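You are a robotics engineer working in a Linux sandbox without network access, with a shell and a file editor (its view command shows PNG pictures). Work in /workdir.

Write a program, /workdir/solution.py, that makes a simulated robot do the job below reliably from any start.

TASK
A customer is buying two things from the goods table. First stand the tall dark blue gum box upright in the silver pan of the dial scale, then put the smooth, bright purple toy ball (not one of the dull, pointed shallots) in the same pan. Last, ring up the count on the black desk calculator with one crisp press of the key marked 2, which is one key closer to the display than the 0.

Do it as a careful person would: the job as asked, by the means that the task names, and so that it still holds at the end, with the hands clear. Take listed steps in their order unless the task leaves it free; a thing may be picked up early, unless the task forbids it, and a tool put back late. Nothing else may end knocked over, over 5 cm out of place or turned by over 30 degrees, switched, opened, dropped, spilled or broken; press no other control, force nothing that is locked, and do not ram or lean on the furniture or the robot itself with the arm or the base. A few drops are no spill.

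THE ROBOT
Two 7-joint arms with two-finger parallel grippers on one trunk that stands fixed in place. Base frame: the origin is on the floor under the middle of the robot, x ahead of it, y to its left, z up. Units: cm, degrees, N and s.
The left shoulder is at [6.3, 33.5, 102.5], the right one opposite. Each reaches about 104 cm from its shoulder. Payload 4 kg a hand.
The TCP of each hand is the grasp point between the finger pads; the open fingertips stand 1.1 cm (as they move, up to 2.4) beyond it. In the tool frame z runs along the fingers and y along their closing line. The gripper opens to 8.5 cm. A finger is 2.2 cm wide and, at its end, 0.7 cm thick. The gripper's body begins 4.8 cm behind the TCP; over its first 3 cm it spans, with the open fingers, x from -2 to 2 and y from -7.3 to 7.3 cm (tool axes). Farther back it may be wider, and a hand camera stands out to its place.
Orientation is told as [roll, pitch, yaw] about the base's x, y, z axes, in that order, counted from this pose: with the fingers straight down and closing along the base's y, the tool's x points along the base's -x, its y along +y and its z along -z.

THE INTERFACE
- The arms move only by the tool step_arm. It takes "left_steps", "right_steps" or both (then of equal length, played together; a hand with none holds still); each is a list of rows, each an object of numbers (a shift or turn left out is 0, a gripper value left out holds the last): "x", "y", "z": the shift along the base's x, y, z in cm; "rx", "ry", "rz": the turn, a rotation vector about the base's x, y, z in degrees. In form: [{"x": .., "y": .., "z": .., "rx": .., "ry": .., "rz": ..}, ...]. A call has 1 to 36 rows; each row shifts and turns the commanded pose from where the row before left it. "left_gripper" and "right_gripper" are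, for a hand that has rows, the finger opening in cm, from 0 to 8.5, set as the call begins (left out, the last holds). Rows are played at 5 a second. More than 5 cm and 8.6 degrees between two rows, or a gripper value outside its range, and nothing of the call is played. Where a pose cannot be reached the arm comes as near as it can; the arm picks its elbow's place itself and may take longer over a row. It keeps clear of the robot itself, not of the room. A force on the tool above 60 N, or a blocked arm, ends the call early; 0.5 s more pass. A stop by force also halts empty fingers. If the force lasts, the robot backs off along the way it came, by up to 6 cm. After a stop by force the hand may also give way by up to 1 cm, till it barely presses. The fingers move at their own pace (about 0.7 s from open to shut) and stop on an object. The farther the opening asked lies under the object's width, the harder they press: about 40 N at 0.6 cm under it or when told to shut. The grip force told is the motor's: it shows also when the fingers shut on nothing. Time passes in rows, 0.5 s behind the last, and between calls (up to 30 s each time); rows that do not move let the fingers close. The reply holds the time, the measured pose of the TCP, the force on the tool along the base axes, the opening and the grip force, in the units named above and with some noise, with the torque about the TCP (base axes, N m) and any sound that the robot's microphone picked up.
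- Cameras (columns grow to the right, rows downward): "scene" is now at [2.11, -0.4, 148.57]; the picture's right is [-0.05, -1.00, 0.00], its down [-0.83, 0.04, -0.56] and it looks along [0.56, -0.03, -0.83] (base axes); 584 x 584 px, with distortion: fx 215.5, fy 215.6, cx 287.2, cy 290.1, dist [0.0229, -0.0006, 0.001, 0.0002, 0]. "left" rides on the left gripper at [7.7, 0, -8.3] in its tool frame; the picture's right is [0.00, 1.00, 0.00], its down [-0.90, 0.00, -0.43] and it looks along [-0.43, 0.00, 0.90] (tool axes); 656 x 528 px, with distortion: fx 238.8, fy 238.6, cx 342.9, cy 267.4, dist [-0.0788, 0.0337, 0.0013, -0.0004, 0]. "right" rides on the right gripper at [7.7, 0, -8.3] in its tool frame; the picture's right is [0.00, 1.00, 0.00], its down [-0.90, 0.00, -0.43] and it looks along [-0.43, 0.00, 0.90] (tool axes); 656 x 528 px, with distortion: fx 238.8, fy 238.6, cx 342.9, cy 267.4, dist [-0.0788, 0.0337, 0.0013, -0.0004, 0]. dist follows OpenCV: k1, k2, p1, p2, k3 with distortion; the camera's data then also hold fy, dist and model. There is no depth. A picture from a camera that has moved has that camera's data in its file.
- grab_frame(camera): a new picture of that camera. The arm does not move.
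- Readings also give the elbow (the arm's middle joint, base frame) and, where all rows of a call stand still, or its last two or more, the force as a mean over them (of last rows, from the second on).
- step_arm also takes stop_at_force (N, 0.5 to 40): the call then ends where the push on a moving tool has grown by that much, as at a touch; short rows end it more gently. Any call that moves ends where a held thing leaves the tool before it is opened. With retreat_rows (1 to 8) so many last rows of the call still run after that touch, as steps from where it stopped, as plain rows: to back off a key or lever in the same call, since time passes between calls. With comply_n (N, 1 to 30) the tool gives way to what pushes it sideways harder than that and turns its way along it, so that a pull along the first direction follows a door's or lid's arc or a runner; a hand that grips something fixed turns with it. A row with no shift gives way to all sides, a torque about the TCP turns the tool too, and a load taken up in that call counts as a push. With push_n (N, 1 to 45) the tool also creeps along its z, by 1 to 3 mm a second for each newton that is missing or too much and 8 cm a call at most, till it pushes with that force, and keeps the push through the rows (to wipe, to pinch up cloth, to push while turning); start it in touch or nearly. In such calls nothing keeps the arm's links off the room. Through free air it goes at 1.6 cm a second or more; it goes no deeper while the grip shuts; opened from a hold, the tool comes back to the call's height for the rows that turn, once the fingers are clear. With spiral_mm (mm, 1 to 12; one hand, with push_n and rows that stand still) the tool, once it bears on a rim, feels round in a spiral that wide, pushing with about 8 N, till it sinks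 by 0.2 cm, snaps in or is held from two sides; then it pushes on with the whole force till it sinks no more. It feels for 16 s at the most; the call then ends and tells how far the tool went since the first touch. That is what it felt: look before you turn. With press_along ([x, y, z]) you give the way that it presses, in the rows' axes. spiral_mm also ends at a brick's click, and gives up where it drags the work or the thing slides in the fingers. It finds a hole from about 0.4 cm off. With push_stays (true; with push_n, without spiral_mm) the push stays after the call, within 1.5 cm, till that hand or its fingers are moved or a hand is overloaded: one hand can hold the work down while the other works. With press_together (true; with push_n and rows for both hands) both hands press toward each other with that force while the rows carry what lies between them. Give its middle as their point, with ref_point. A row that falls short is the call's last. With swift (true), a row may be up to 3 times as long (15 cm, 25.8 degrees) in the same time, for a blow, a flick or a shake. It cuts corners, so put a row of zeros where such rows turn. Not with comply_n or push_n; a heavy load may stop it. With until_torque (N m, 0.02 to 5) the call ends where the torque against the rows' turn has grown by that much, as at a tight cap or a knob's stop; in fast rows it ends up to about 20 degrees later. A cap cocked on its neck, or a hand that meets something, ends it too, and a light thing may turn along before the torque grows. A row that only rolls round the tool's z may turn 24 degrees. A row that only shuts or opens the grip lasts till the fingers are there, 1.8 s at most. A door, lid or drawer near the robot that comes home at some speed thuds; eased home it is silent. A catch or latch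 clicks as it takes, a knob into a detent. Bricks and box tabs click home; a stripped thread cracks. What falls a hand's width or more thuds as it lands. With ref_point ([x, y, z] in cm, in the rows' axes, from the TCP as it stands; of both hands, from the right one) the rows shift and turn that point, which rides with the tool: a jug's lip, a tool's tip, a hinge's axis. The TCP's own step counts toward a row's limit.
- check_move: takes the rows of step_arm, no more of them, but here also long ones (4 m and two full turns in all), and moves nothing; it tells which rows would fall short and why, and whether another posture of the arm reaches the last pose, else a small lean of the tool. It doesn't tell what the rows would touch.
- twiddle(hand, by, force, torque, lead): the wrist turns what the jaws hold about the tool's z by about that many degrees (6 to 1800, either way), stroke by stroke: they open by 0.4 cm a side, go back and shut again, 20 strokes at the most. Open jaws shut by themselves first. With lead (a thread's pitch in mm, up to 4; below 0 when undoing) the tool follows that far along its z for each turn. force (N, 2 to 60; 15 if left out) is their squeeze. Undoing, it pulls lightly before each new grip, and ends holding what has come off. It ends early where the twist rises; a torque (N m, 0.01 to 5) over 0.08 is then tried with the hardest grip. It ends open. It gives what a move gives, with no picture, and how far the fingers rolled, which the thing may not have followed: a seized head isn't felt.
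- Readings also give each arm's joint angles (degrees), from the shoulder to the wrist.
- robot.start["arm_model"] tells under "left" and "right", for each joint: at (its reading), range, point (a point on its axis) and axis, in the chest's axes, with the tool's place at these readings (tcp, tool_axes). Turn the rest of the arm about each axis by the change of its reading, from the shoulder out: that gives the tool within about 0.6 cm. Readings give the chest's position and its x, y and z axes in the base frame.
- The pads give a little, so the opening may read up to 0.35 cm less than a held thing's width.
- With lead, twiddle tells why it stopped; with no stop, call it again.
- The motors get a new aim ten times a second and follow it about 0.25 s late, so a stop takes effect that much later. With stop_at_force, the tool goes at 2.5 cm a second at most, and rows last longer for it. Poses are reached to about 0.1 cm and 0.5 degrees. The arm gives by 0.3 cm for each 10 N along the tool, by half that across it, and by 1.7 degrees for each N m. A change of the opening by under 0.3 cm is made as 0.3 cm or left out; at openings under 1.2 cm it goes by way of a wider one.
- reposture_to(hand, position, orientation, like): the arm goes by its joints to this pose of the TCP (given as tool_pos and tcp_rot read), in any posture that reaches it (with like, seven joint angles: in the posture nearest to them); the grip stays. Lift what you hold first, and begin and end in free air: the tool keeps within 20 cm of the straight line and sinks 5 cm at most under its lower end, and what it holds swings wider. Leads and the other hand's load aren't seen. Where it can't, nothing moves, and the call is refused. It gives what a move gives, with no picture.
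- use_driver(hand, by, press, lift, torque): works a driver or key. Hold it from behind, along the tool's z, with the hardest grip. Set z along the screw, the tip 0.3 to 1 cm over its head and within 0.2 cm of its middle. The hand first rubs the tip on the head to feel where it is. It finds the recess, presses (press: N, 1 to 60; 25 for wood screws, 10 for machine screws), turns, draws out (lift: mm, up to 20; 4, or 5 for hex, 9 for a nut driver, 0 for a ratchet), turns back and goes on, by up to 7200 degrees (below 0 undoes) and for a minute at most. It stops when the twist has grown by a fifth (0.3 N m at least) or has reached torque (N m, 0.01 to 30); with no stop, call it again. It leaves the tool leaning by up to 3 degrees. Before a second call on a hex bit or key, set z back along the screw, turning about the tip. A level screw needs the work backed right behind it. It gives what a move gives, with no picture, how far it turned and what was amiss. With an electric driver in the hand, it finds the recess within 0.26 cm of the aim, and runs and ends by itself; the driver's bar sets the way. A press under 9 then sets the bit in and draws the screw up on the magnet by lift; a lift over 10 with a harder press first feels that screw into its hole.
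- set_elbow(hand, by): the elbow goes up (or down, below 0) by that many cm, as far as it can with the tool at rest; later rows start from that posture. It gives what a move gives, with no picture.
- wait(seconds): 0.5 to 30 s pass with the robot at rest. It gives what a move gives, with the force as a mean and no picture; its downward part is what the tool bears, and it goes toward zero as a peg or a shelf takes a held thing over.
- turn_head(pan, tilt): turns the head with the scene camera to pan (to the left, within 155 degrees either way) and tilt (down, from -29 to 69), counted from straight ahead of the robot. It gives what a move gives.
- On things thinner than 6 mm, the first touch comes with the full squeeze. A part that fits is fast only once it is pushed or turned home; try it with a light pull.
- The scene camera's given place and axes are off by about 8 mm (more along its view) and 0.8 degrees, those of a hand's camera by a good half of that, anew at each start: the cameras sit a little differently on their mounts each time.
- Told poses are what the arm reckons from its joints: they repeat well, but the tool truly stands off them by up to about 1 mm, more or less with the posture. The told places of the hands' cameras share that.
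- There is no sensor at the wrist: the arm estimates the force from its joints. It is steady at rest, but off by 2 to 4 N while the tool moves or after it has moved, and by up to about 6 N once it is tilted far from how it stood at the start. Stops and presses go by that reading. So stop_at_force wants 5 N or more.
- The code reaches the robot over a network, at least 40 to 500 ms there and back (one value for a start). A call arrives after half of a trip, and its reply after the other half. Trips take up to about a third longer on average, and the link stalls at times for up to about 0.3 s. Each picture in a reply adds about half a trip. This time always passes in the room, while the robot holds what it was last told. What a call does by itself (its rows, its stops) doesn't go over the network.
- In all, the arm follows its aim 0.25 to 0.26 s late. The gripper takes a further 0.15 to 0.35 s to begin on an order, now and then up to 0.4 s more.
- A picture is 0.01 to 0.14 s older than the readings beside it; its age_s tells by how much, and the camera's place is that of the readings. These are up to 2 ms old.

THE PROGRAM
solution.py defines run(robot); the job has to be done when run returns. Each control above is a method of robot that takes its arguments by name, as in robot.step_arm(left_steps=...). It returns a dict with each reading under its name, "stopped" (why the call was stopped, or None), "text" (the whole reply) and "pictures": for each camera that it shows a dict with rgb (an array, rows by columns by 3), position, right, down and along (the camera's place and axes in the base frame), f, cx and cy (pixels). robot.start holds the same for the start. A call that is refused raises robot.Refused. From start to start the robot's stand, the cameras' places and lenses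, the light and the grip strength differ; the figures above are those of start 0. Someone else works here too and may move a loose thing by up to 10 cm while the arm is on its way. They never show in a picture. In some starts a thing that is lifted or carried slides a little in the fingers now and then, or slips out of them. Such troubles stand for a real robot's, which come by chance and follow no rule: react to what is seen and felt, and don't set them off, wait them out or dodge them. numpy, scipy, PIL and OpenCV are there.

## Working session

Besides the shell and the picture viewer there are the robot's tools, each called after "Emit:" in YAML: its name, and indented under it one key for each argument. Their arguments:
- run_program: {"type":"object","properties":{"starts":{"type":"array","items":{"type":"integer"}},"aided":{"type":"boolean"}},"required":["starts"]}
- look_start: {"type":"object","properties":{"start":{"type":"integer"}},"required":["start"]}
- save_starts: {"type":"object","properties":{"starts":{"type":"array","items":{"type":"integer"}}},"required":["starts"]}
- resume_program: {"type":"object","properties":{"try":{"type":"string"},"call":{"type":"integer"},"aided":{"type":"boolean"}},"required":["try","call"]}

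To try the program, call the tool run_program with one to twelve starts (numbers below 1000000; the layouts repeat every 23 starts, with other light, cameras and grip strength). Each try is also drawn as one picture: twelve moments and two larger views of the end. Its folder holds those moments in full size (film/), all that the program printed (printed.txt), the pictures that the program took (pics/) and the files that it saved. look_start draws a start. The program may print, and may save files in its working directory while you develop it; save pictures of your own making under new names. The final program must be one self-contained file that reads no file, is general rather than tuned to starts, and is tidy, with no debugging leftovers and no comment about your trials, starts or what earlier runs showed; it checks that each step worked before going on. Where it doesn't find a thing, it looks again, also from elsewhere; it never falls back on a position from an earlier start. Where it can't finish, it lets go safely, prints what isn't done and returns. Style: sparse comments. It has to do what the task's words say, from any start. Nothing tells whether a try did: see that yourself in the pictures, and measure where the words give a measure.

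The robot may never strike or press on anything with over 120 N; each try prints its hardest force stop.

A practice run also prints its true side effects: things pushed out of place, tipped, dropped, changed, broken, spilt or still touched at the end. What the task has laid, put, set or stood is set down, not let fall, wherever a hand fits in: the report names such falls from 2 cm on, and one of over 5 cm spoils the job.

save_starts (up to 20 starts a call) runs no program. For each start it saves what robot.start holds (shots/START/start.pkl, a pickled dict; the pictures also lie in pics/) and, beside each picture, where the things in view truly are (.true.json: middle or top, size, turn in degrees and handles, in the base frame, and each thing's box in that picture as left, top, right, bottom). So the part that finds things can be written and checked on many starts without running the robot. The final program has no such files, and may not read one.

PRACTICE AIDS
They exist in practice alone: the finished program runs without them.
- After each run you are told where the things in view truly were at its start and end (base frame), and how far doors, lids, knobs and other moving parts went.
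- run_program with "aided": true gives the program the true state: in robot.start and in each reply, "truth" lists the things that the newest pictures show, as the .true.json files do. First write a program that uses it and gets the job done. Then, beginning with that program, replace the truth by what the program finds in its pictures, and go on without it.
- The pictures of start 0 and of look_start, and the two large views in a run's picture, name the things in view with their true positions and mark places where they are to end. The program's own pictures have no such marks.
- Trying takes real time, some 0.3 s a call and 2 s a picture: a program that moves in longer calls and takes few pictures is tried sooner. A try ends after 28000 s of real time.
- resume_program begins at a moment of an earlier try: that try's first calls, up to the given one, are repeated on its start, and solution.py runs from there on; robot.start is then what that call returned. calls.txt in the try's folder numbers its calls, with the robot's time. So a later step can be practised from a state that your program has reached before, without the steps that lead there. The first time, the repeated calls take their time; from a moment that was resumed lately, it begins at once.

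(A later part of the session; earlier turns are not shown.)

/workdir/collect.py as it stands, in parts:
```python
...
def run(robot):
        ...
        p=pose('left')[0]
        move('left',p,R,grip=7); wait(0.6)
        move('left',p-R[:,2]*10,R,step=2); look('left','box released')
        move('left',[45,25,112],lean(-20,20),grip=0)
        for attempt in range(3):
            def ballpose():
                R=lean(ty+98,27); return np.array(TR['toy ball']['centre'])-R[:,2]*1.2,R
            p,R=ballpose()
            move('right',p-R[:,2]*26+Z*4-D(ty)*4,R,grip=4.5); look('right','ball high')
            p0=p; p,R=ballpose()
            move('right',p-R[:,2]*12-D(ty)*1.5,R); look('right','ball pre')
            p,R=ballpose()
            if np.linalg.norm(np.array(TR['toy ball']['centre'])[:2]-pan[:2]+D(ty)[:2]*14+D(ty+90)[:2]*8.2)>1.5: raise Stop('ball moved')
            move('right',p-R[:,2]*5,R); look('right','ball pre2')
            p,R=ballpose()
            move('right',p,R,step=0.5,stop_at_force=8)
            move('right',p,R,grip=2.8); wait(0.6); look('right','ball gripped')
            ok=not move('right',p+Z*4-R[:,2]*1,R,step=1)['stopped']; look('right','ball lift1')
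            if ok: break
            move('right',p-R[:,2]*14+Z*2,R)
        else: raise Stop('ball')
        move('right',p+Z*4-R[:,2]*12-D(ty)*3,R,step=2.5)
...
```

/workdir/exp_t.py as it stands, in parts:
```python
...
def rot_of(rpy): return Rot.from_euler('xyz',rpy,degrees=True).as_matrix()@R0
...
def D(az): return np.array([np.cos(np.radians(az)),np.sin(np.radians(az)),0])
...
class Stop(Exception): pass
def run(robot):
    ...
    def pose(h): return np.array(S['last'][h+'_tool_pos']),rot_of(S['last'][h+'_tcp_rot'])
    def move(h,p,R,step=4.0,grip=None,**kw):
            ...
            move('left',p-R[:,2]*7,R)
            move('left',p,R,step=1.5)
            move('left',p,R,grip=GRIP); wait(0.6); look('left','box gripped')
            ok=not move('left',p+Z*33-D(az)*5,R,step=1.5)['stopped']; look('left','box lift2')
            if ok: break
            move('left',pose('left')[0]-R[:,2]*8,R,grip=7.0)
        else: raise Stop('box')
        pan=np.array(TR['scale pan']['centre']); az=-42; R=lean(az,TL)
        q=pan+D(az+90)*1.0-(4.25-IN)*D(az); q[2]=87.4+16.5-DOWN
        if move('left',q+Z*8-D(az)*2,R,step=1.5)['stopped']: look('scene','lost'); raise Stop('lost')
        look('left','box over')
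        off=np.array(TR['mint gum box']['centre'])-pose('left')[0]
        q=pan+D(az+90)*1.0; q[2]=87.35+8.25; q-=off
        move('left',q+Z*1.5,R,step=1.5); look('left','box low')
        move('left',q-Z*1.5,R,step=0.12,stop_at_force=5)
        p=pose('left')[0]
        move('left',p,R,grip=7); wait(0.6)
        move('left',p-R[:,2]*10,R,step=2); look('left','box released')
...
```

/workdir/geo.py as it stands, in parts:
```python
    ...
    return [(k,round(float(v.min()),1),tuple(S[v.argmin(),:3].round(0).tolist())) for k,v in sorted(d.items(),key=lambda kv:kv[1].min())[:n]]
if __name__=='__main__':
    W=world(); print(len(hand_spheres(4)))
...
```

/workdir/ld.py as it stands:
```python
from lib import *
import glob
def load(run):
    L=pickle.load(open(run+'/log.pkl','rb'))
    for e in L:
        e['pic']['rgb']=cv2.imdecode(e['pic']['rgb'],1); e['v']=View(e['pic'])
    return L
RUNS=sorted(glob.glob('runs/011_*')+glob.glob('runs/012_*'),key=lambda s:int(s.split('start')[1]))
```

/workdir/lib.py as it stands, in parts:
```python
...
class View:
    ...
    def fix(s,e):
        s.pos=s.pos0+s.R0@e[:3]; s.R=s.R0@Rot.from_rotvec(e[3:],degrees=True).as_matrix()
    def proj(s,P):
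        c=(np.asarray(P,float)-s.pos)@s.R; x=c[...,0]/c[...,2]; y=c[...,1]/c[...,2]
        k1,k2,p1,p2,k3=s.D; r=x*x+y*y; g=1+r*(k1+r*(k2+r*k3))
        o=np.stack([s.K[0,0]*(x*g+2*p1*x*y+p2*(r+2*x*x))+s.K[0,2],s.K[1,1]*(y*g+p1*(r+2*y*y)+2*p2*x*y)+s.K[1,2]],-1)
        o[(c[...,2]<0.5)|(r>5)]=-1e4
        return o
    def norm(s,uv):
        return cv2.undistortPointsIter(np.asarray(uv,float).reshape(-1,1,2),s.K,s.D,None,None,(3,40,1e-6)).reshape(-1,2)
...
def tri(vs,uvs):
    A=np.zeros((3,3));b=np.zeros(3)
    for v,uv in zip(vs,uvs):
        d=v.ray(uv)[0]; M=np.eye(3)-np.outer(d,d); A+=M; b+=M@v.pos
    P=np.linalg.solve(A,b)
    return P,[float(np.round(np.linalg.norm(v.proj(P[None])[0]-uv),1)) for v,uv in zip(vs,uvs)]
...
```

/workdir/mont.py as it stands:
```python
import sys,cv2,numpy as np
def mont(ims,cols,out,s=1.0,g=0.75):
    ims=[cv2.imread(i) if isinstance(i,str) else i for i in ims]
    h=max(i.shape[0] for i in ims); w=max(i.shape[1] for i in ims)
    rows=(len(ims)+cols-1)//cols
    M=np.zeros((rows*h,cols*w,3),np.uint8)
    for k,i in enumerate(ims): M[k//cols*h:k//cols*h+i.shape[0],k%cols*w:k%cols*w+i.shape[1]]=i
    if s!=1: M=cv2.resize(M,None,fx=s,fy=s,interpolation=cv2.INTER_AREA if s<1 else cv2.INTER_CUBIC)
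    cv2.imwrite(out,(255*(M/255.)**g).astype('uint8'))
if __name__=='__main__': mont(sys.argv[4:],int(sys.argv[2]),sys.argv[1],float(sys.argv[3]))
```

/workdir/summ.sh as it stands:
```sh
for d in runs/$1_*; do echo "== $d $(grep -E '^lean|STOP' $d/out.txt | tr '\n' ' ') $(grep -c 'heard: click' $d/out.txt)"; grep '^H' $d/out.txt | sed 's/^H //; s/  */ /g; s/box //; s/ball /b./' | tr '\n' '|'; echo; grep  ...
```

```bash
cd /workdir && for s in 8 19 17 0; do echo == $s; grep -E '^H' runs/013_start$s/out.txt | sed 's/  */ /g' | tr '\n' '|'; echo; done; tail -22 runs/013_start8/out.txt | grep -v 'price card' | sed 's/  */ /g' | cut -c1-190
```

```text
== 8
H box gripped [ 2.1 -2.2 -4.7] 0 4.37|H box lift2 [ 2.1 -2.2 -9.1] 1 4.37|H box over [ 2.2 -2.1 -9.2] 1 4.37|H box low [ 2.3 -2.2 -9.1] 1 4.37|
== 19
H box gripped [ 2.2 -2.2 -4.7] 0 4.56|H box lift2 [ 2.2 -2.2 -4.7] 0 4.56|H box over [ 2.1 -2.1 -5. ] 1 4.56|H box low [ 2.3 -2.1 -5.1] 2 4.56|
== 17
H box gripped [ 2.5 -1.8 -4.6] 0 4.6|H box lift2 [ 2.4 -1.9 -4.7] 0 4.6|H box over [ 2.2 -2.1 -4.7] 0 4.6|H box low [ 2.2 -2.1 -4.7] 0 4.6|
== 0
H box gripped [ 2.4 -2.1 -4.7] 0 4.59|H box lift2 [ 2.3 -2. -4.7] 0 4.59|H box over [ 2.3 -2. -4.8] 0 4.59|H box low [ 2.2 -2.2 -4.7] 0 4.59|
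 m l [ 50 14 108] [ 0. -0.2 -0. ] [ 14 4 -8 103 0 42 2] 8.51 0.1 [-1.8, -0.9, 0.9] 5.9 None []
 m l [74.6 2.2 91.1] [0.1 0.1 0.1] [-16 61 -51 92 0 -10 51] 7.03 0.0 [-3.3, 0.5, 0.6] 8.8 None []
 m l [76.5 0.3 77.7] [-0.1 -0.1 -0.1] [-12 79 -51 85 9 -17 54] 7.03 0.0 [-2.5, -0.7, 1.2] 10.9 None []
 m l [80.8 -4.1 74.4] [0.1 0. 0. ] [ -5 85 -51 69 11 -11 53] 7.03 0.2 [-2.6, -0.7, -0.5] 12.7 None []
 m l [80.8 -4.1 74.4] [-0. -0. 0.] [ -5 85 -50 70 10 -12 53] 4.59 24.1 [-2.8, 0.9, 0.1] 14.1 None []
H box gripped [ 2.1 -2.2 -4.7] 0 4.37
 m l [ 77.3 -0.5 107.4] [-0.1 0. -0.2] [ -8 45 -44 76 -8 11 43] 4.37 22.5 [-2.0, -1.3, -1.5] 21.1 None []
T box lift2 mint gum box [79.3, -2.7, 98.1] -137.0 1 moved 28.8 21.1
T box lift2 soap carton [81.6, 3.4, 65.0] -135.0 0 moved 0.4 21.1
H box lift2 [ 2.1 -2.2 -9.1] 1 4.37
 m l [ 69.4 -19.4 108.4] [0.1 0. 0.1] [ 35 38 -4 74 -16 5 20] 4.37 22.5 [-1.0, -1.7, -1.6] 25.0 None ['heard: thud, thud']
T box over mint gum box [71.7, -21.4, 99.3] -133.0 1 moved 20.2 25.0
T box over scale pan [64.4, -46.7, 3.1] 39.0 3 moved 90.0 25.0
H box over [ 2.2 -2.1 -9.2] 1 4.37
 m l [ 71. -20.7 106.3] [-0.1 -0.1 -0. ] [ 36 42 -4 72 -16 3 19] 4.37 22.5 [-2.4, -0.2, -2.8] 26.5 None []
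T box low mint gum box [73.2, -22.9, 97.1] -132.0 1 moved 3.1 26.5
T box low scale pan [64.2, -46.5, 2.8] 35.0 0 moved 0.4 26.5
H box low [ 2.3 -2.2 -9.1] 1 4.37
 m l [ 71. -20.7 103.3] [-0.1 -0.1 1. ] [ 35 43 -5 73 -15 0 20] 4.37 22.8 [-0.5, -0.7, 1.7] 31.9 stopped in row 22 (left hand): the force on the tool changed by as muc []
 m l [ 70.9 -20.8 104.2] [0. 0. 0.] [ 35 43 -5 73 -15 1 20] 7.03 0.1 [-1.8, -0.2, 1.6] 33.4 None []
 m l [ 64.4 -14.9 108.9] [-0.1 0. -0. ] [ 31 30 -9 89 -14 -1 20] 7.03 0.1 [-1.5, -1.0, 0.5] 36.7 None []
T box released mint gum box [73.1, -22.8, 95.1] -132.0 0 moved 2.0 36.7
```

View /workdir/runs/013_start8/film.png

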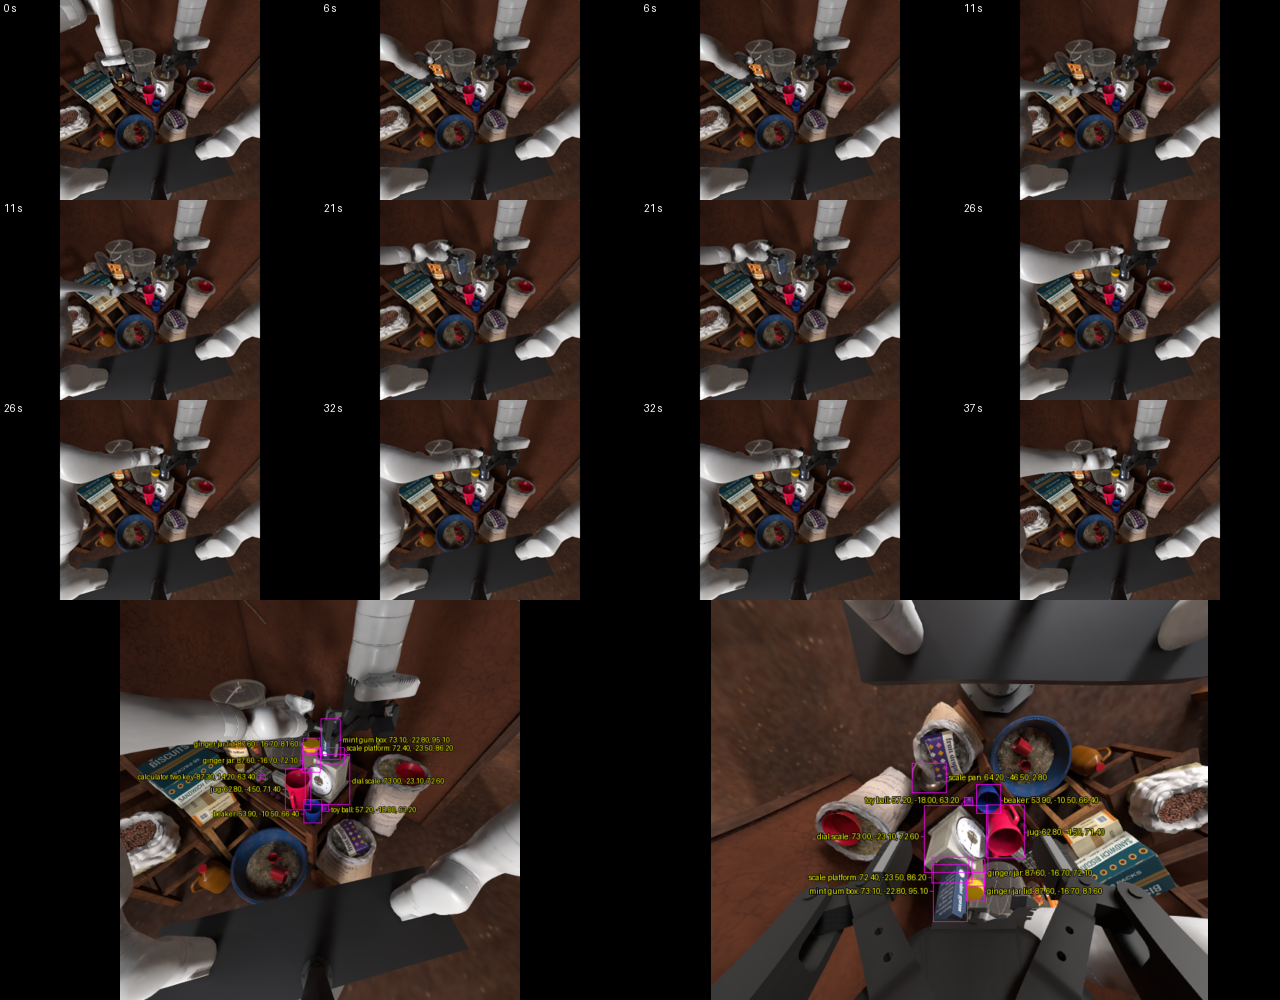

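```bash
cd /workdir && python - <<'EOF'
s=open('exp_t.py').read()
s=s.replace("q=pan+D(az+90)*1.0-(4.25-IN)*D(az); q[2]=87.4+16.5-DOWN\n","q=pan+D(az+90)*1.0-(4.25-IN)*D(az); q[2]=87.4+8.25+pose('left')[0][2]-TR['mint gum box']['centre'][2]\n        move('left',np.r_[pose('left')[0][:2],q[2]+8],pose('left')[1])\n")
open('exp_t.py','w').write(s)
EOF
sed 's/@TL@/62/; s/@DOWN@/5.5/; s/@IN@/1.2/; s/@GRIP@/4.45/' exp_t.py > solution.py
```

```text
(no output)
```

Emit:
run_program:
  starts: [8,10,17,19,4]
  aided: true

```text
start 8: the program ran to its end; ended at 38 s after 22 calls; force stops 0; side effects: none; picture: runs/014_start8/film.png
truly, at the start (base frame, cm): mint gum box middle [82.9, -6.3, 69.7], turned -136.0 degrees; scale pan middle [72.5, -23.5, 89.7], turned -138.0 degrees; toy ball middle [57.2, -18.0, 63.2], turned -140.0 degrees; calculator two key middle [87.3, 14.2, 63.4], slid to -0.0 (shut 0.0, open 0.2)
truly, at the end (base frame, cm): mint gum box middle [73.1, -22.5, 95.6], turned -131.0 degrees; scale pan middle [72.5, -23.5, 89.6], turned -138.0 degrees; toy ball middle [57.2, -18.0, 63.2], turned -140.0 degrees; calculator two key middle [87.3, 14.2, 63.4], slid to -0.0 (shut 0.0, open 0.2); price card middle [72.5, -23.5, 87.3], its own corners [[72.6, -18.2, 87.3], [67.7, -25.7, 87.3], [72.3, -28.8, 87.3], [77.3, -21.3, 87.3]], 100% lying open; scale needle middle [67.0, -16.2, 74.3], turned to 10.7 degrees (shut -60.0, open 420.0); ginger jar lid middle [87.6, -16.7, 81.6], turned -140.0 degrees; dial scale middle [73.0, -23.1, 72.6], turned -138.0 degrees; jug middle [62.8, -4.5, 71.4], turned -28.0 degrees; beaker middle [53.9, -10.5, 66.4], turned -140.0 degrees; ginger jar middle [87.6, -16.7, 72.1], turned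 -140.0 degrees; ribbed bucket lid middle [104.9, -3.5, 93.2], turned 55.0 degrees; vanilla sugar pouch middle [73.5, -0.9, 62.3]
truly, parts that move: calculator two key slides from 0 (shut) to 2 (open) mm: -0 at the start, -0 to -0 on the way, -0 at the end; scale needle turns from -60 (shut) to 420 (open) degrees: -0.1 at the start, -0.1 to 12.5 on the way, 10.7 at the end; calculator zero key slides from 0 (shut) to 2 (open) mm: -0 at the start, -0 to -0 on the way, -0 at the end; scale platform slides from -2 (shut) to 16 (open) mm: -0 at the start, -0 to -0 on the way, -0 at the end; calculator equals key slides from 0 (shut) to 2 (open) mm: -0 at the start, -0 to -0 on the way, -0 at the end; calculator clear key slides from 0 (shut) to 2 (open) mm: -0 at the start, -0 to -0 on the way, -0 at the end; ribbed bucket handle turns from 0 (shut) to 120 (open) degrees: -0 at the start, -0 to -0 on the way, -0 at the end

start 10: the program ran to its end; ended at 40 s after 22 calls; force stops 0; side effects: none; picture: runs/014_start10/film.png
truly, at the start (base frame, cm): mint gum box middle [77.2, -8.9, 69.7], turned -136.0 degrees; scale pan middle [66.9, -26.1, 89.7], turned -138.0 degrees; toy ball middle [51.6, -20.7, 63.2], turned -140.0 degrees; calculator two key middle [81.5, 11.6, 63.4], slid to -0.0 (shut 0.0, open 0.2); price card middle [66.9, -26.1, 87.4], its own corners [[67.1, -20.8, 87.3], [62.1, -28.3, 87.3], [66.7, -31.4, 87.3], [71.7, -23.9, 87.3]], 100% lying open
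truly, at the end (base frame, cm): mint gum box middle [67.6, -25.4, 95.6], turned -132.0 degrees; scale pan middle [66.9, -26.1, 89.6], turned -138.0 degrees; toy ball middle [51.6, -20.7, 63.2], turned -140.0 degrees; calculator two key middle [81.5, 11.6, 63.4], slid to -0.0 (shut 0.0, open 0.2); price card middle [66.9, -26.1, 87.3], its own corners [[67.1, -20.8, 87.3], [62.1, -28.3, 87.3], [66.7, -31.4, 87.3], [71.8, -24.0, 87.3]], 100% lying open; scale needle middle [61.4, -18.9, 74.3], turned to 10.7 degrees (shut -60.0, open 420.0); ginger jar lid middle [82.0, -19.2, 81.6], turned -140.0 degrees; dial scale middle [67.5, -25.7, 72.6], turned -138.0 degrees; jug middle [57.1, -7.2, 71.4], turned -28.0 degrees; beaker middle [48.3, -13.3, 66.4], turned -140.0 degrees; ginger jar middle [82.0, -19.2, 72.1], turned -140.0 degrees; ribbed bucket lid middle [99.2, -6.0, 93.2], turned 55.0 degrees; vanilla sugar pouch middle [67.8, -3.5, 62.3]
truly, parts that move: calculator two key slides from 0 (shut) to 2 (open) mm: -0 at the start, -0 to -0 on the way, -0 at the end; scale needle turns from -60 (shut) to 420 (open) degrees: -0.1 at the start, -0.1 to 10.9 on the way, 10.7 at the end; calculator zero key slides from 0 (shut) to 2 (open) mm: -0 at the start, -0 to -0 on the way, -0 at the end; scale platform slides from -2 (shut) to 16 (open) mm: -0 at the start, -0 to -0 on the way, -0 at the end; calculator equals key slides from 0 (shut) to 2 (open) mm: -0 at the start, -0 to -0 on the way, -0 at the end; calculator clear key slides from 0 (shut) to 2 (open) mm: -0 at the start, -0 to -0 on the way, -0 at the end; ribbed bucket handle turns from 0 (shut) to 120 (open) degrees: -0 at the start, -0 to -0 on the way, -0 at the end

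start 17: the program ran to its end; ended at 32 s after 22 calls; force stops 0; side effects: none; picture: runs/014_start17/film.png
truly, at the start (base frame, cm): mint gum box middle [80.4, 1.7, 69.7], turned -126.0 degrees; scale pan middle [73.0, -17.0, 89.7], turned -128.0 degrees; toy ball middle [57.1, -14.2, 63.2], turned -130.0 degrees; calculator two key middle [81.2, 22.6, 63.4], slid to -0.0 (shut 0.0, open 0.2); price card middle [73.0, -17.0, 87.4], its own corners [[72.4, -11.8, 87.3], [68.6, -20.0, 87.3], [73.7, -22.3, 87.3], [77.5, -14.1, 87.3]], 100% lying open
truly, at the end (base frame, cm): mint gum box middle [73.2, -15.6, 95.6], turned -128.0 degrees; scale pan middle [73.0, -17.0, 89.6], turned -128.0 degrees; toy ball middle [57.1, -14.2, 63.2], turned -130.0 degrees; calculator two key middle [81.2, 22.6, 63.4], slid to -0.0 (shut 0.0, open 0.2); price card middle [73.3, -17.1, 87.3], its own corners [[72.2, -12.0, 87.3], [69.2, -20.4, 87.3], [74.5, -22.3, 87.3], [77.5, -13.8, 87.3]], 100% lying open; scale needle middle [66.5, -10.8, 74.3], turned to 10.7 degrees (shut -60.0, open 420.0); ginger jar lid middle [86.8, -7.7, 81.6], turned -130.0 degrees; dial scale middle [73.5, -16.5, 72.6], turned -128.0 degrees; jug middle [60.3, 0.0, 71.4], turned -19.0 degrees; ginger jar middle [86.8, -7.7, 72.1], turned -130.0 degrees; beaker middle [52.6, -7.4, 66.4], turned -130.0 degrees; ribbed bucket lid middle [101.6, 8.2, 93.2], turned 65.0 degrees; vanilla sugar pouch middle [70.2, 5.5, 62.3]
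truly, parts that move: calculator two key slides from 0 (shut) to 2 (open) mm: -0 at the start, -0 to -0 on the way, -0 at the end; scale needle turns from -60 (shut) to 420 (open) degrees: -0.1 at the start, -0.1 to 10.7 on the way, 10.7 at the end; calculator zero key slides from 0 (shut) to 2 (open) mm: -0 at the start, -0 to -0 on the way, -0 at the end; scale platform slides from -2 (shut) to 16 (open) mm: -0 at the start, -0 to -0 on the way, -0 at the end; calculator equals key slides from 0 (shut) to 2 (open) mm: -0 at the start, -0 to -0 on the way, -0 at the end; calculator plus key slides from 0 (shut) to 2 (open) mm: -0 at the start, -0 to -0 on the way, -0 at the end; calculator clear key slides from 0 (shut) to 2 (open) mm: -0 at the start, -0 to -0 on the way, -0 at the end; ribbed bucket handle turns from 0 (shut) to 120 (open) degrees: -0 at the start, -0 to -0 on the way, -0 at the end

start 19: the program ran to its end; ended at 34 s after 22 calls; force stops 0; side effects: none; picture: runs/014_start19/film.png
truly, at the start (base frame, cm): mint gum box middle [79.0, -9.3, 69.7], turned -135.0 degrees; scale pan middle [69.1, -26.7, 89.7], turned -137.0 degrees; toy ball middle [53.7, -21.6, 63.2], turned -139.0 degrees; calculator two key middle [82.9, 11.3, 63.4], slid to -0.0 (shut 0.0, open 0.2); price card middle [69.1, -26.7, 87.4], its own corners [[69.1, -21.4, 87.3], [64.3, -29.0, 87.3], [69.0, -32.0, 87.3], [73.9, -24.4, 87.3]], 100% lying open
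truly, at the end (base frame, cm): mint gum box middle [68.9, -25.1, 95.6], turned -132.0 degrees; scale pan middle [69.1, -26.7, 89.6], turned -137.0 degrees; toy ball middle [53.7, -21.6, 63.2], turned -139.0 degrees; calculator two key middle [82.9, 11.3, 63.4], slid to -0.0 (shut 0.0, open 0.2); price card middle [68.8, -26.3, 87.3], its own corners [[68.6, -21.0, 87.3], [64.0, -28.8, 87.3], [68.9, -31.6, 87.3], [73.5, -23.9, 87.3]], 100% lying open; scale needle middle [63.5, -19.6, 74.3], turned to 10.7 degrees (shut -60.0, open 420.0); ginger jar lid middle [84.1, -19.5, 81.6], turned -139.0 degrees; dial scale middle [69.6, -26.3, 72.6], turned -137.0 degrees; jug middle [58.9, -8.0, 71.4], turned -27.0 degrees; beaker middle [50.2, -14.3, 66.4], turned -139.0 degrees; ginger jar middle [84.1, -19.5, 72.1], turned -139.0 degrees; ribbed bucket lid middle [101.0, -5.9, 93.2], turned 56.0 degrees
truly, parts that move: calculator two key slides from 0 (shut) to 2 (open) mm: -0 at the start, -0 to -0 on the way, -0 at the end; scale needle turns from -60 (shut) to 420 (open) degrees: -0.1 at the start, -0.1 to 10.8 on the way, 10.7 at the end; calculator zero key slides from 0 (shut) to 2 (open) mm: -0 at the start, -0 to -0 on the way, -0 at the end; scale platform slides from -2 (shut) to 16 (open) mm: -0 at the start, -0 to -0 on the way, -0 at the end; calculator equals key slides from 0 (shut) to 2 (open) mm: -0 at the start, -0 to -0 on the way, -0 at the end; calculator plus key slides from 0 (shut) to 2 (open) mm: -0 at the start, -0 to -0 on the way, -0 at the end; calculator clear key slides from 0 (shut) to 2 (open) mm: -0 at the start, -0 to -0 on the way, -0 at the end; ribbed bucket handle turns from 0 (shut) to 120 (open) degrees: -0 at the start, -0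 to -0 on the way, -0 at the end

start 4: the program ran to its end; ended at 34 s after 22 calls; force stops 0; side effects: none; picture: runs/014_start4/film.png
truly, at the start (base frame, cm): mint gum box middle [79.8, 2.5, 69.7], turned -127.0 degrees; scale pan middle [72.2, -16.1, 89.7], turned -129.0 degrees; toy ball middle [56.3, -13.1, 63.2], turned -131.0 degrees; calculator two key middle [80.9, 23.4, 63.4], slid to -0.0 (shut 0.0, open 0.2)
truly, at the end (base frame, cm): mint gum box middle [72.9, -15.4, 95.6], turned -132.0 degrees; scale pan middle [72.2, -16.1, 89.6], turned -129.0 degrees; toy ball middle [56.3, -13.1, 63.2], turned -131.0 degrees; calculator two key middle [80.9, 23.4, 63.4], slid to -0.0 (shut 0.0, open 0.2); price card middle [72.2, -16.0, 87.3], its own corners [[71.5, -10.8, 87.3], [67.8, -18.9, 87.3], [72.8, -21.3, 87.3], [76.6, -13.1, 87.3]], 100% lying open; scale needle middle [65.7, -9.8, 74.3], turned to 10.7 degrees (shut -60.0, open 420.0); ginger jar lid middle [86.1, -7.0, 81.6], turned -131.0 degrees; jug middle [59.7, 1.1, 71.4], turned -19.0 degrees; dial scale middle [72.7, -15.6, 72.6], turned -129.0 degrees; ginger jar middle [86.1, -7.0, 72.1], turned -131.0 degrees; beaker middle [51.9, -6.3, 66.4], turned -131.0 degrees; ribbed bucket lid middle [101.1, 8.7, 93.2], turned 64.0 degrees; vanilla sugar pouch middle [69.7, 6.4, 62.3]; soap carton middle [77.2, 11.8, 65.0], turned -122.0 degrees
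truly, parts that move: calculator two key slides from 0 (shut) to 2 (open) mm: -0 at the start, -0 to -0 on the way, -0 at the end; scale needle turns from -60 (shut) to 420 (open) degrees: -0.1 at the start, -0.1 to 10.9 on the way, 10.7 at the end; calculator zero key slides from 0 (shut) to 2 (open) mm: -0 at the start, -0 to -0 on the way, -0 at the end; scale platform slides from -2 (shut) to 16 (open) mm: -0 at the start, -0 to -0 on the way, -0 at the end; calculator equals key slides from 0 (shut) to 2 (open) mm: -0 at the start, -0 to -0 on the way, -0 at the end; calculator clear key slides from 0 (shut) to 2 (open) mm: -0 at the start, -0 to -0 on the way, -0 at the end; ribbed bucket handle turns from 0 (shut) to 120 (open) degrees: -0 at the start, -0 to -0 on the way, -0 at the end
```

```bash
cd /workdir && for s in 8 10 17 19 4; do echo == $s; grep -E '^H|STOP' runs/014_start$s/out.txt | sed 's/  */ /g' | tr '\n' '|'; echo; grep -E 'left the tool|heard|^T .*(soap|jar|jug)' runs/014_start$s/out.txt | sed 's/  */ /g' | cut -c1-200; done
```

```text
== 8
H box gripped [ 2.1 -2.3 -2.7] 0 4.73|H box lift2 [ 2.1 -2.2 -2.8] 0 4.73|H box over [ 2.3 -2.1 -2.8] 1 4.73|H box low [ 2.2 -2. -3.2] 2 4.73|
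== 10
H box gripped [ 2.1 -2.2 -2.6] 0 4.72|H box lift2 [ 2.2 -2.2 -2.7] 1 4.72|H box over [ 2.3 -2.1 -2.7] 1 4.72|H box low [ 2.3 -2.1 -2.7] 1 4.72|
== 17
H box gripped [ 2.4 -1.8 -2.9] 0 4.71|H box lift2 [ 2.4 -1.8 -3.1] 2 4.71|H box over [ 2.1 -2.1 -3.5] 3 4.71|H box low [ 2.1 -1.9 -4.1] 5 4.71|
== 19
H box gripped [ 2.3 -2.2 -2.6] 0 4.72|H box lift2 [ 2.2 -2.2 -3.1] 0 4.72|H box over [ 2.2 -1.9 -4.3] 6 4.72|H box low [ 2.1 -1.9 -4.2] 6 4.72|
== 4
H box gripped [ 2.4 -1.8 -2.7] 0 4.73|H box lift2 [ 2.5 -1.9 -2.7] 1 4.73|H box over [ 2.3 -2. -2.7] 1 4.73|H box low [ 2.3 -2.1 -2.8] 1 4.73|
```

```bash
cd /workdir && cat > cal.py <<'EOF'
from ld import *
import time,sys
def usable(v,cam):
    h,w=v.rgb.shape[:2]; m=np.full((h,w),255,np.uint8)
    if cam=='scene': return m
    x,y=np.meshgrid((np.arange(w)-v.K[0,2])/v.K[0,0],(np.arange(h)-v.K[1,2])/v.K[1,1])
    m[(y>0.62)|((y>0.38)&(abs(x)<1.1)&(abs(x)>0.22))|((y>0.1)&(abs(x)<0.6)&(abs(x)>0.22))]=0
    return m
SIFT=cv2.SIFT_create(1200,contrastThreshold=0.015)
def feats(v,cam):
    g=cv2.cvtColor(v.rgb,cv2.COLOR_RGB2GRAY); g=(255*(g/255.)**0.7).astype(np.uint8)
    k,d=SIFT.detectAndCompute(g,usable(v,cam))
    n=v.norm(np.array([p.pt for p in k])-0.25)
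    return np.c_[n,np.ones(len(n))],np.sqrt(d/d.sum(1,keepdims=True))
def calibrate(es,prior=0.25):
    cams=sorted({e['cam'] for e in es}); vs=[e['v'] for e in es]
    for e in es:
        if 'f' not in e: e['f']=feats(e['v'],e['cam'])
    I,J,A,B=[],[],[],[]
    for i in range(len(es)):
        for j in range(i):
            if np.linalg.norm(vs[i].pos0-vs[j].pos0)<5: continue
            s=es[i]['f'][1]@es[j]['f'][1].T; b=s.argmax(1); r=np.arange(len(s)); top=s[r,b]; back=s.argmax(0)[b]==r
            s[r,b]=0; ok=back&(1-top<0.6*(1-s.max(1)))
            I+=[i]*ok.sum(); J+=[j]*ok.sum(); A.append(es[i]['f'][0][ok]); B.append(es[j]['f'][0][b[ok]])
    I,J,A,B=np.array(I),np.array(J),np.vstack(A),np.vstack(B)
    def res(x):
        for e in es: e['v'].fix(x.reshape(-1,6)[cams.index(e['cam'])])
        R=np.array([v.R for v in vs]); p=np.array([v.pos for v in vs])
        a=np.einsum('nij,nj->ni',R[I],A); b=np.einsum('nij,nj->ni',R[J],B); t=p[I]-p[J]
        na=np.cross(t,a); nb=np.cross(t,b)
        o=239*(na*b).sum(1)/np.sqrt((np.einsum('ni,nij->nj',na,R[J])[:,:2]**2).sum(1)+(np.einsum('ni,nij->nj',nb,R[I])[:,:2]**2).sum(1))
        return np.r_[o,x*prior/0.45]
    x=np.zeros(6*len(cams))
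    for f in (3,1,0.4): x=least_squares(res,x,loss='cauchy',f_scale=f).x
    o=res(x); return dict(zip(cams,x.reshape(-1,6))),(abs(o)<1).sum(),np.median(abs(o))
def ball_px(v,near):
    u=v.proj(np.array(near)[None])[0]; r=v.K[0,0]*1.7/np.linalg.norm(near-v.pos)
    if not(10<u[0]<646 and 10<u[1]<400): return None
    h=cv2.cvtColor(cv2.GaussianBlur(v.rgb,(0,0),0.7),cv2.COLOR_RGB2HSV)
    m=((h[...,0]>122)&(h[...,0]<152)&(h[...,1]>90)&(h[...,2]>20)).astype(np.uint8)
    yy,xx=np.nonzero(m); k=np.hypot(xx-u[0],yy-u[1])<2.2*r+4
    if k.sum()<10: return None
    c=np.c_[xx[k],yy[k]].astype(np.float32); hull=cv2.convexHull(c); M=cv2.moments(hull)
    if M['m00']<0.75*np.pi*r*r: return None
    return np.array([M['m10'],M['m01']])/M['m00']
if __name__=='__main__':
  for run in RUNS:
    L=load(run); t=time.time()
    es=[e for e in L if e['tag'] in('start','survey') and e['cam']!='scene']
    x,n,med=calibrate(es); t=time.time()-t
    for e in L:
        if e['cam'] in x: e['v'].fix(x[e['cam']])
    tb=np.array(L[0]['truth']['toy ball']['centre']); out=[]
    for tags in (('survey',),('survey','ball high','ball pre','ball pre2')):
        o=[(e['v'],ball_px(e['v'],tb)) for e in L if e['cam']=='right' and e['tag'] in tags]; o=[q for q in o if q[1] is not None]
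        out.append((len(o),np.round(tri(*zip(*o))[0]-tb,2)) if len(o)>1 else None)
    print(run[9:],n,round(med,2),round(t,1),x['left'].round(1),x['right'].round(1),*out)
    pickle.dump(x,open(run+'/cal.pkl','wb'))
EOF
python cal.py | sed 's/array//g; s/  */ /g'
```

```text
start0 3051 0.36 2.8 [-0.4 -0.4 -0.1 -0.1 -0.4 -0.5] [-0.1 -0.3 0.1 -0.4 0.5 -0. ] (5, ([-0.7 , 0.99, 1.12])) (8, ([-0.48, 0.67, 1.16]))
start4 2836 0.32 2.7 [-0.1 0.3 0.4 -0.1 0.2 -0.3] [-0.1 -0. 0.2 0.1 -0.3 0.3] (5, ([-0.94, 0.72, 1.85])) (8, ([-0.75, 0.43, 2.14]))
start8 3538 0.29 2.4 [ 0. -0. 0.6 0.5 0.1 -0.4] [ 0. 0.1 -0.4 -0.1 0.1 0.2] (5, ([-0.81, 1.01, 1.55])) (8, ([-0.68, 0.69, 1.56]))
start9 3215 0.3 2.5 [ 0.5 -0.2 0.6 0.3 -0.4 0.4] [ 0.5 -0.2 0.2 -0.1 -0.3 -0.1] (5, ([-0.72, 1.06, 0.81])) (8, ([-0.55, 0.72, 0.43]))
start10 3376 0.3 2.7 [ 0.5 0. -0.3 -0.6 0.2 -0.1] [-0.1 0.1 -0.3 0.3 -0.1 -0.1] (4, ([-0.68, 1.04, 0.89])) (7, ([-0.57, 0.63, 0.7 ]))
start13 2585 0.4 2.7 [ 0.4 0.5 -0.7 0. 0.5 0.2] [ 0.4 0. -1. -0.3 -0.1 0.2] (5, ([-0.71, 0.6 , 0.92])) (8, ([-0.68, 0.6 , 0.8 ]))
start14 2543 0.34 2.7 [ 0.3 0. 0.4 0.1 -0.6 0.5] [ 0.1 0.5 -1.1 0.3 -0.2 0.4] (4, ([-0.69, 0.64, 0.5 ])) (7, ([-0.63, 0.47, 0.65]))
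start15 2681 0.32 2.7 [-0.1 -0. -0.2 -0.4 0.2 0.1] [ 0.4 0.2 0.1 -0.4 0.1 0.2] (4, ([-0.77, 0.52, 0.7 ])) (7, ([-0.58, 0.38, 0.83]))
start16 2912 0.37 2.6 [ 0.4 0.4 1. -0.3 -0.2 0.3] [-0.2 0.1 1.4 -0.4 -0.3 0. ] (4, ([-0.43, 0.9 , 0.02])) (7, ([-0.3 , 0.61, -0.07]))
start17 3181 0.35 2.9 [-0. 0. -0.2 0.4 0. 0. ] [-0.4 -0.3 1.7 -0.5 -0.1 -0.1] (5, ([-0.84, 0.54, 1.64])) (8, ([-0.68, 0.36, 1.83]))
start18 3341 0.33 2.9 [ 0.2 -0. -0.5 -0.1 -0.2 0. ] [-0.1 -0.3 1. -0.4 0.1 0.2] (4, ([-0.42, 0.66, 0.52])) (7, ([-0.35, 0.54, 0.53]))
start19 2801 0.37 2.9 [ 0.3 0.3 -0.9 0.4 0. -0.2] [-0.3 0.1 0.4 -0.3 -0.3 0.4] (4, ([-0.71, 0.94, 0.79])) (4, ([-0.71, 0.94, 0.79]))
start20 3061 0.33 2.7 [-0. 0.1 0.5 0. -0.4 -0.1] [-0.1 0.6 -0.4 0. -0.4 0.4] (5, ([-0.71, 1.02, 1.32])) (8, ([-0.63, 0.87, 1.01]))
start21 3146 0.42 3.1 [ 0.1 0.3 -0.5 -0. 0. -0.4] [ 0.7 0.2 -0.6 -0.1 0.1 -0.1] (4, ([-0.56, 1.05, 0.37])) (7, ([-0.38, 0.68, -0.28]))
```

```bash
cd /workdir && cat > f1.py <<'EOF'
from ld import *
from mont import mont
ims=[]
for run in ('runs/012_start17','runs/012_start14'):
  L=load(run)
  for cam in ('right',):
    es=[e for e in L if e['cam']==cam and e['tag'] in('start','survey')]
    m=np.mean([e['v'].rgb for e in es],0).astype(np.uint8)
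    v=es[0]['v']; st=es[0]['state']; p=np.array(st[cam+'_tool_pos']); R=rot_of(st[cam+'_tcp_rot'])
    print(np.round((v.pos-p)@R,2),np.round(R.T@v.R,3).tolist(),v.K.round(1).tolist())
    s=5; c=cv2.resize(m[270:400,200:490],None,fx=s,fy=s,interpolation=cv2.INTER_CUBIC)
    for y in (-4.25,4.25):
        for x in (-1.1,1.1):
            for z in (1.1,-2.65):
                u=(v.proj((p+R@[x,y,z])[None])[0]-[200,270]+0.5)*s-0.5; cv2.circle(c,tuple(np.int32(u)),2,(0,255,0),-1)
    ims.append(c[:,:,::-1])
mont(ims,1,'v/a.png',0.9,0.55)
EOF
python f1.py
```

```text
[ 7.72 -0.02 -8.45] [[0.001, -0.902, -0.431], [1.0, 0.002, -0.001], [0.001, -0.431, 0.902]] [[238.8, 0.0, 342.9], [0.0, 238.6, 267.4], [0.0, 0.0, 1.0]]
[ 7.58 -0.03 -8.26] [[-0.001, -0.903, -0.43], [1.0, -0.001, -0.002], [0.001, -0.43, 0.903]] [[238.8, 0.0, 342.9], [0.0, 238.6, 267.4], [0.0, 0.0, 1.0]]
```

View /workdir/v/a.png

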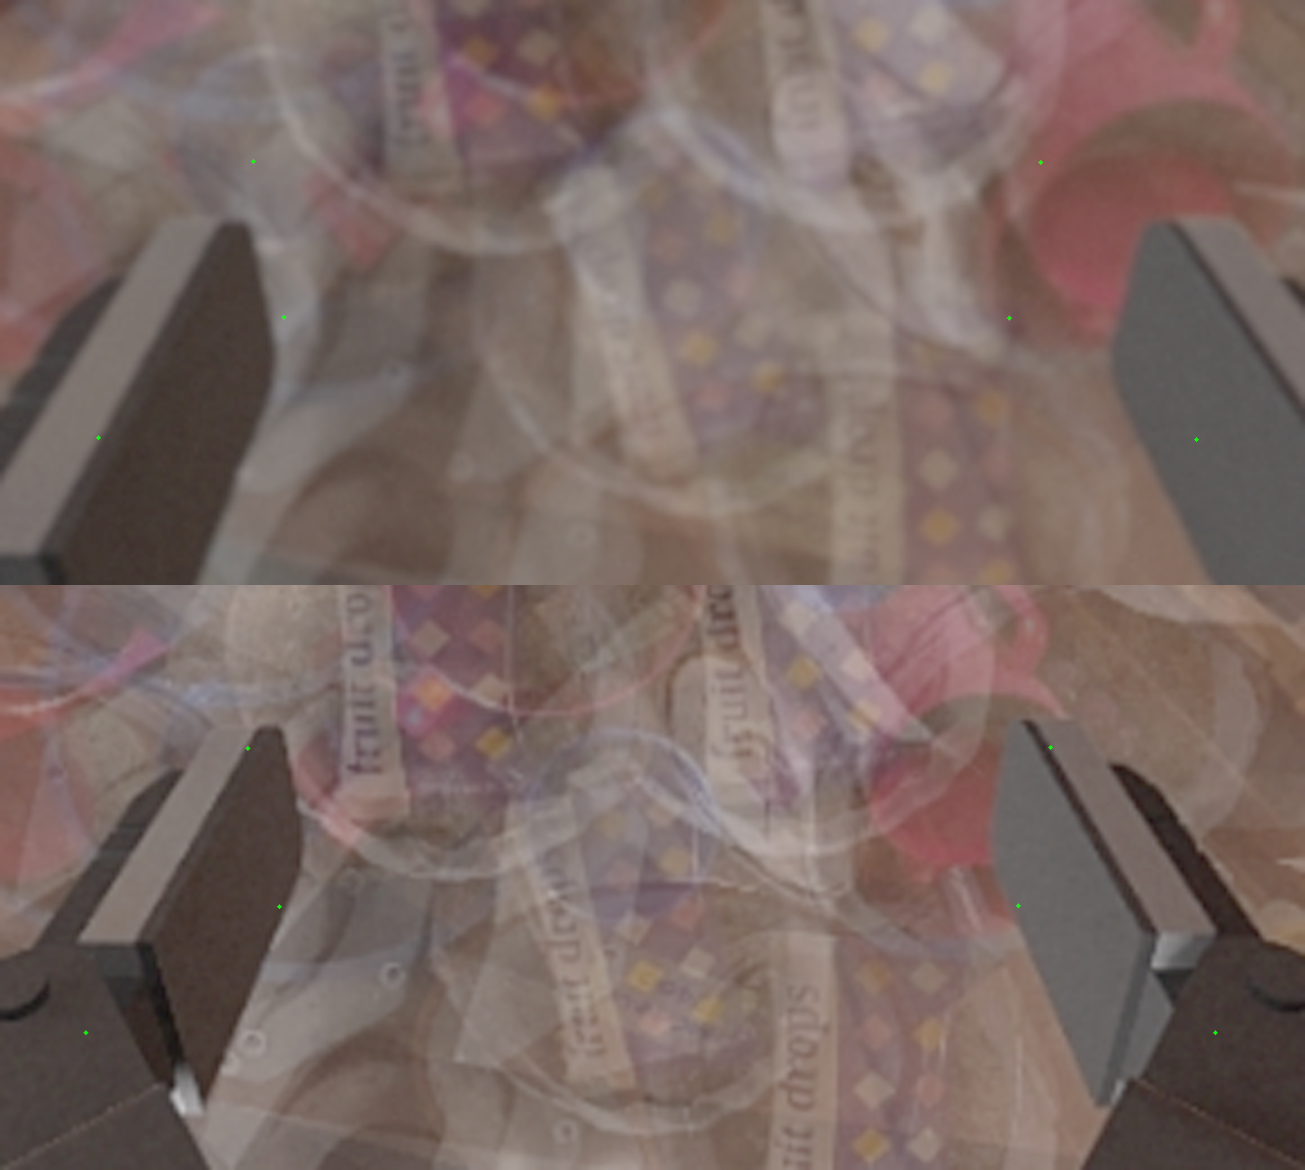

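```bash
cd /workdir && cat >> ld.py <<'EOF'
def loadc(run):
    L=load(run); x=pickle.load(open(run+'/cal.pkl','rb'))
    for e in L:
        if e['cam'] in x: e['v'].fix(x[e['cam']])
    return L
EOF
cat > f2.py <<'EOF'
from cal import *
from mont import mont
ims=[]
for run in ('runs/012_start17','runs/012_start4','runs/012_start16'):
  L=loadc(run); tb=np.array(L[0]['truth']['toy ball']['centre'])
  es=[e for e in L if e['cam']=='right' and e['tag'] in('survey','ball high','ball pre','ball pre2')][:8]
  for e in es:
    v=e['v']; u=v.proj(tb[None])[0]; o=np.int32(u)-32; s=2.8
    c=cv2.warpAffine(v.rgb,np.array([[s,0,-s*o[0]],[0,s,-s*o[1]]]),(180,180),flags=cv2.INTER_CUBIC)
    cv2.circle(c,tuple(np.int32((u-o)*s)),int(s*v.K[0,0]*1.7/np.linalg.norm(tb-v.pos)),(0,255,0),1)
    b=ball_px(v,tb)
    if b is not None: cv2.circle(c,tuple(np.int32((b-o)*s)),2,(255,255,0),-1)
    ims.append(c[:,:,::-1])
mont(ims,8,'v/a.png',1,0.65)
print({json.dumps([round(json.load(open(f))[k],1) for k in ('f','cx','cy')]+json.load(open(f))['dist']) for f in glob.glob('shots/*/pics/000_right.json')})
EOF
python f2.py
```

```text
{'[238.8, 342.9, 267.4, -0.0788, 0.0337, 0.0013, -0.0004, 0]'}
```

View /workdir/v/a.png

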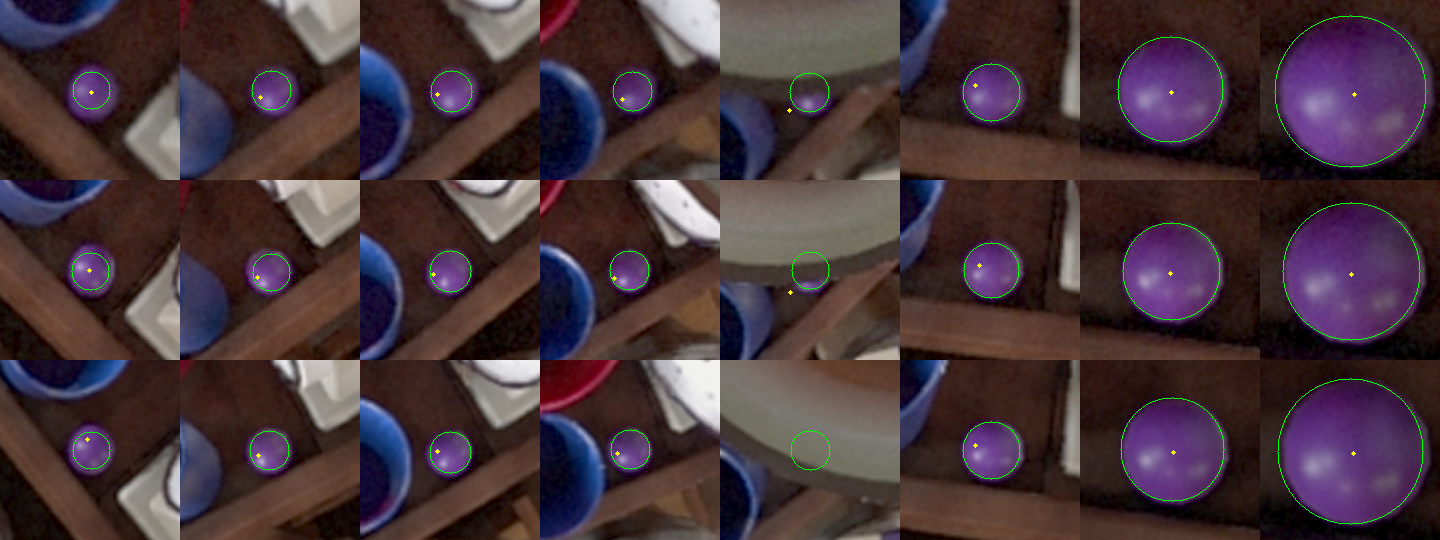

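```bash
cd /workdir && cat > st.py <<'EOF'
from cal import *
from mont import mont
def prep(e):
    v=e['v']; g=np.sqrt(v.rgb.astype(np.float32)); g=cv2.GaussianBlur(g,(0,0),0.8)
    v.img=g; v.ok=cv2.erode(usable(v,e['cam']),np.ones((5,5),np.uint8))
    v.img[v.ok==0]=np.nan
def projf(v,P):
    c=(P-v.pos.astype(np.float32))@v.R.astype(np.float32); z=np.maximum(c[...,2],0.1); x=c[...,0]/z; y=c[...,1]/z
    k1,k2,p1,p2,k3=np.float32(v.D); r=np.minimum(x*x+y*y,6); g=1+r*(k1+r*k2); K=np.float32(v.K)
    return K[0,0]*(x*g+2*p1*x*y+p2*(r+2*x*x))+K[0,2],K[1,1]*(y*g+p1*(r+2*y*y)+2*p2*x*y)+K[1,2]
def sweep(ref,src,zs,half=2):
    g=np.nan_to_num(ref.img); gx=cv2.Sobel(g,-1,1,0)/8; gy=cv2.Sobel(g,-1,0,1)/8
    mag=np.sqrt((gx*gx+gy*gy).sum(2)); mag[cv2.erode(ref.ok,np.ones((9,9),np.uint8))==0]=0
    mag[:4]=0; mag[:,:4]=0; mag[:,-4:]=0
    k=np.abs(gx).sum(2)>np.abs(gy).sum(2)
    peak=np.where(k,(mag>=np.roll(mag,1,1))&(mag>np.roll(mag,-1,1)),(mag>=np.roll(mag,1,0))&(mag>np.roll(mag,-1,0)))
    yy,xx=np.nonzero(peak&(mag>0.2)); d=ref.ray(np.c_[xx,yy]); k=d[:,2]<-0.3; xx,yy,d=xx[k],yy[k],d[k]
    oy,ox=np.mgrid[-half:half+1:half,-half:half+1:half].reshape(2,-1)
    uv=np.stack([xx[:,None]+ox,yy[:,None]+oy],-1); D=ref.ray(uv.reshape(-1,2)).reshape(len(xx),-1,3); D=np.float32(D/D[...,2:])
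    a=ref.img[uv[...,1],uv[...,0]]; am=a.mean(1,keepdims=True); a=a-am; an=np.sqrt((a*a).sum((1,2))+0.3)
    S=np.zeros((len(zs),len(xx)),np.float32)
    for i,z in enumerate(zs):
        P=np.float32(ref.pos)+D*np.float32(z-ref.pos[2]); c=[]
        for v in src:
            u,w=projf(v,P); b=cv2.remap(v.img,u,w,cv2.INTER_LINEAR,borderValue=(np.nan,)*3); bm=b.mean(1,keepdims=True); b=b-bm
            c.append(np.nan_to_num((a*b).sum((1,2))/an/np.sqrt((b*b).sum((1,2))+0.3)-0.05*np.abs(am-bm).sum((1,2)),nan=0))
        S[i]=np.sort(c,0)[-3:].mean(0)
    i=S.argmax(0); best=S.max(0); far=np.abs(zs[:,None]-zs[i])>2.5; second=np.where(far,S,-1).max(0)
    P=ref.pos+d*((zs[i]-ref.pos[2])/d[:,2])[:,None]
    return P,best,second,ref.rgb[yy,xx]
def tframe(L):
    t=L[0]['truth']['scale pan']; return Rot.from_euler('z',t['yaw']+88,degrees=True).as_matrix(),np.r_[t['centre'][:2],0]
def plot(P,L,s=9):
    M,o=tframe(L); Q=(P-o)@M; im=np.zeros((60*s,80*s,3),np.uint8); Q=Q[np.argsort(Q[:,2])]
    col=cv2.applyColorMap(np.uint8(np.clip(np.interp(Q[:,2],[58,61.5,65,72,83,95],[0,40,100,150,200,255]),0,255))[:,None],cv2.COLORMAP_JET)[:,0]
    for q,c in zip(Q,col): cv2.circle(im,(int((58-q[1])*s),int((24-q[0])*s)),1,c.tolist(),-1)
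    return im
if __name__=='__main__':
  from scipy.spatial import cKDTree
  ims=[]
  for run in ('runs/012_start17','runs/012_start14'):
    L=loadc(run); es=[e for e in L if e['tag'] in('survey',)]; es=es[1:]
    for e in es: prep(e)
    vs=[e['v'] for e in es]; t=time.time(); C=[]
    for v in vs:
        src=sorted([w for w in vs if w is not v],key=lambda w:np.linalg.norm(w.pos-v.pos))[:5]
        P,b,s2,c=sweep(v,src,np.arange(40,100,0.5)); k=(b>0.7)&(b-s2>0.05)&(P[:,2]>55); C.append(P[k]); print(len(P),k.sum(),end='; ')
    T=[cKDTree(c) for c in C]; P=np.vstack(C); n=sum(np.isfinite(t.query(P,distance_upper_bound=0.5)[0]) for t in T)
    print(time.time()-t); ims+=[plot(P,L),plot(P[n>=3],L)]
  mont(ims,2,'v/a.png',1,1)
EOF
python st.py
```

```text
29177 4216; Traceback (most recent call last):
  File "/workdir/st.py", line 47, in <module>
    P,b,s2,c=sweep(v,src,np.arange(40,100,0.5)); k=(b>0.7)&(b-s2>0.05)&(P[:,2]>55); C.append(P[k]); print(len(P),k.sum(),end='; ')
             ~~~~~^^^^^^^^^^^^^^^^^^^^^^^^^^^^^
  File "/workdir/st.py", line 25, in sweep
    u,w=projf(v,P); b=cv2.remap(v.img,u,w,cv2.INTER_LINEAR,borderValue=(np.nan,)*3); bm=b.mean(1,keepdims=True); b=b-bm
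                      ~~~~~~~~~^^^^^^^^^^^^^^^^^^^^^^^^^^^^^^^^^^^^^^^^^^^^^^^^^^^^
cv2.error: OpenCV(4.12.0) /io/opencv/modules/imgproc/src/imgwarp.cpp:1713: error: (-215:Assertion failed) dst.cols < SHRT_MAX && dst.rows < SHRT_MAX && src.cols < SHRT_MAX && src.rows < SHRT_MAX in function 'remap'
```

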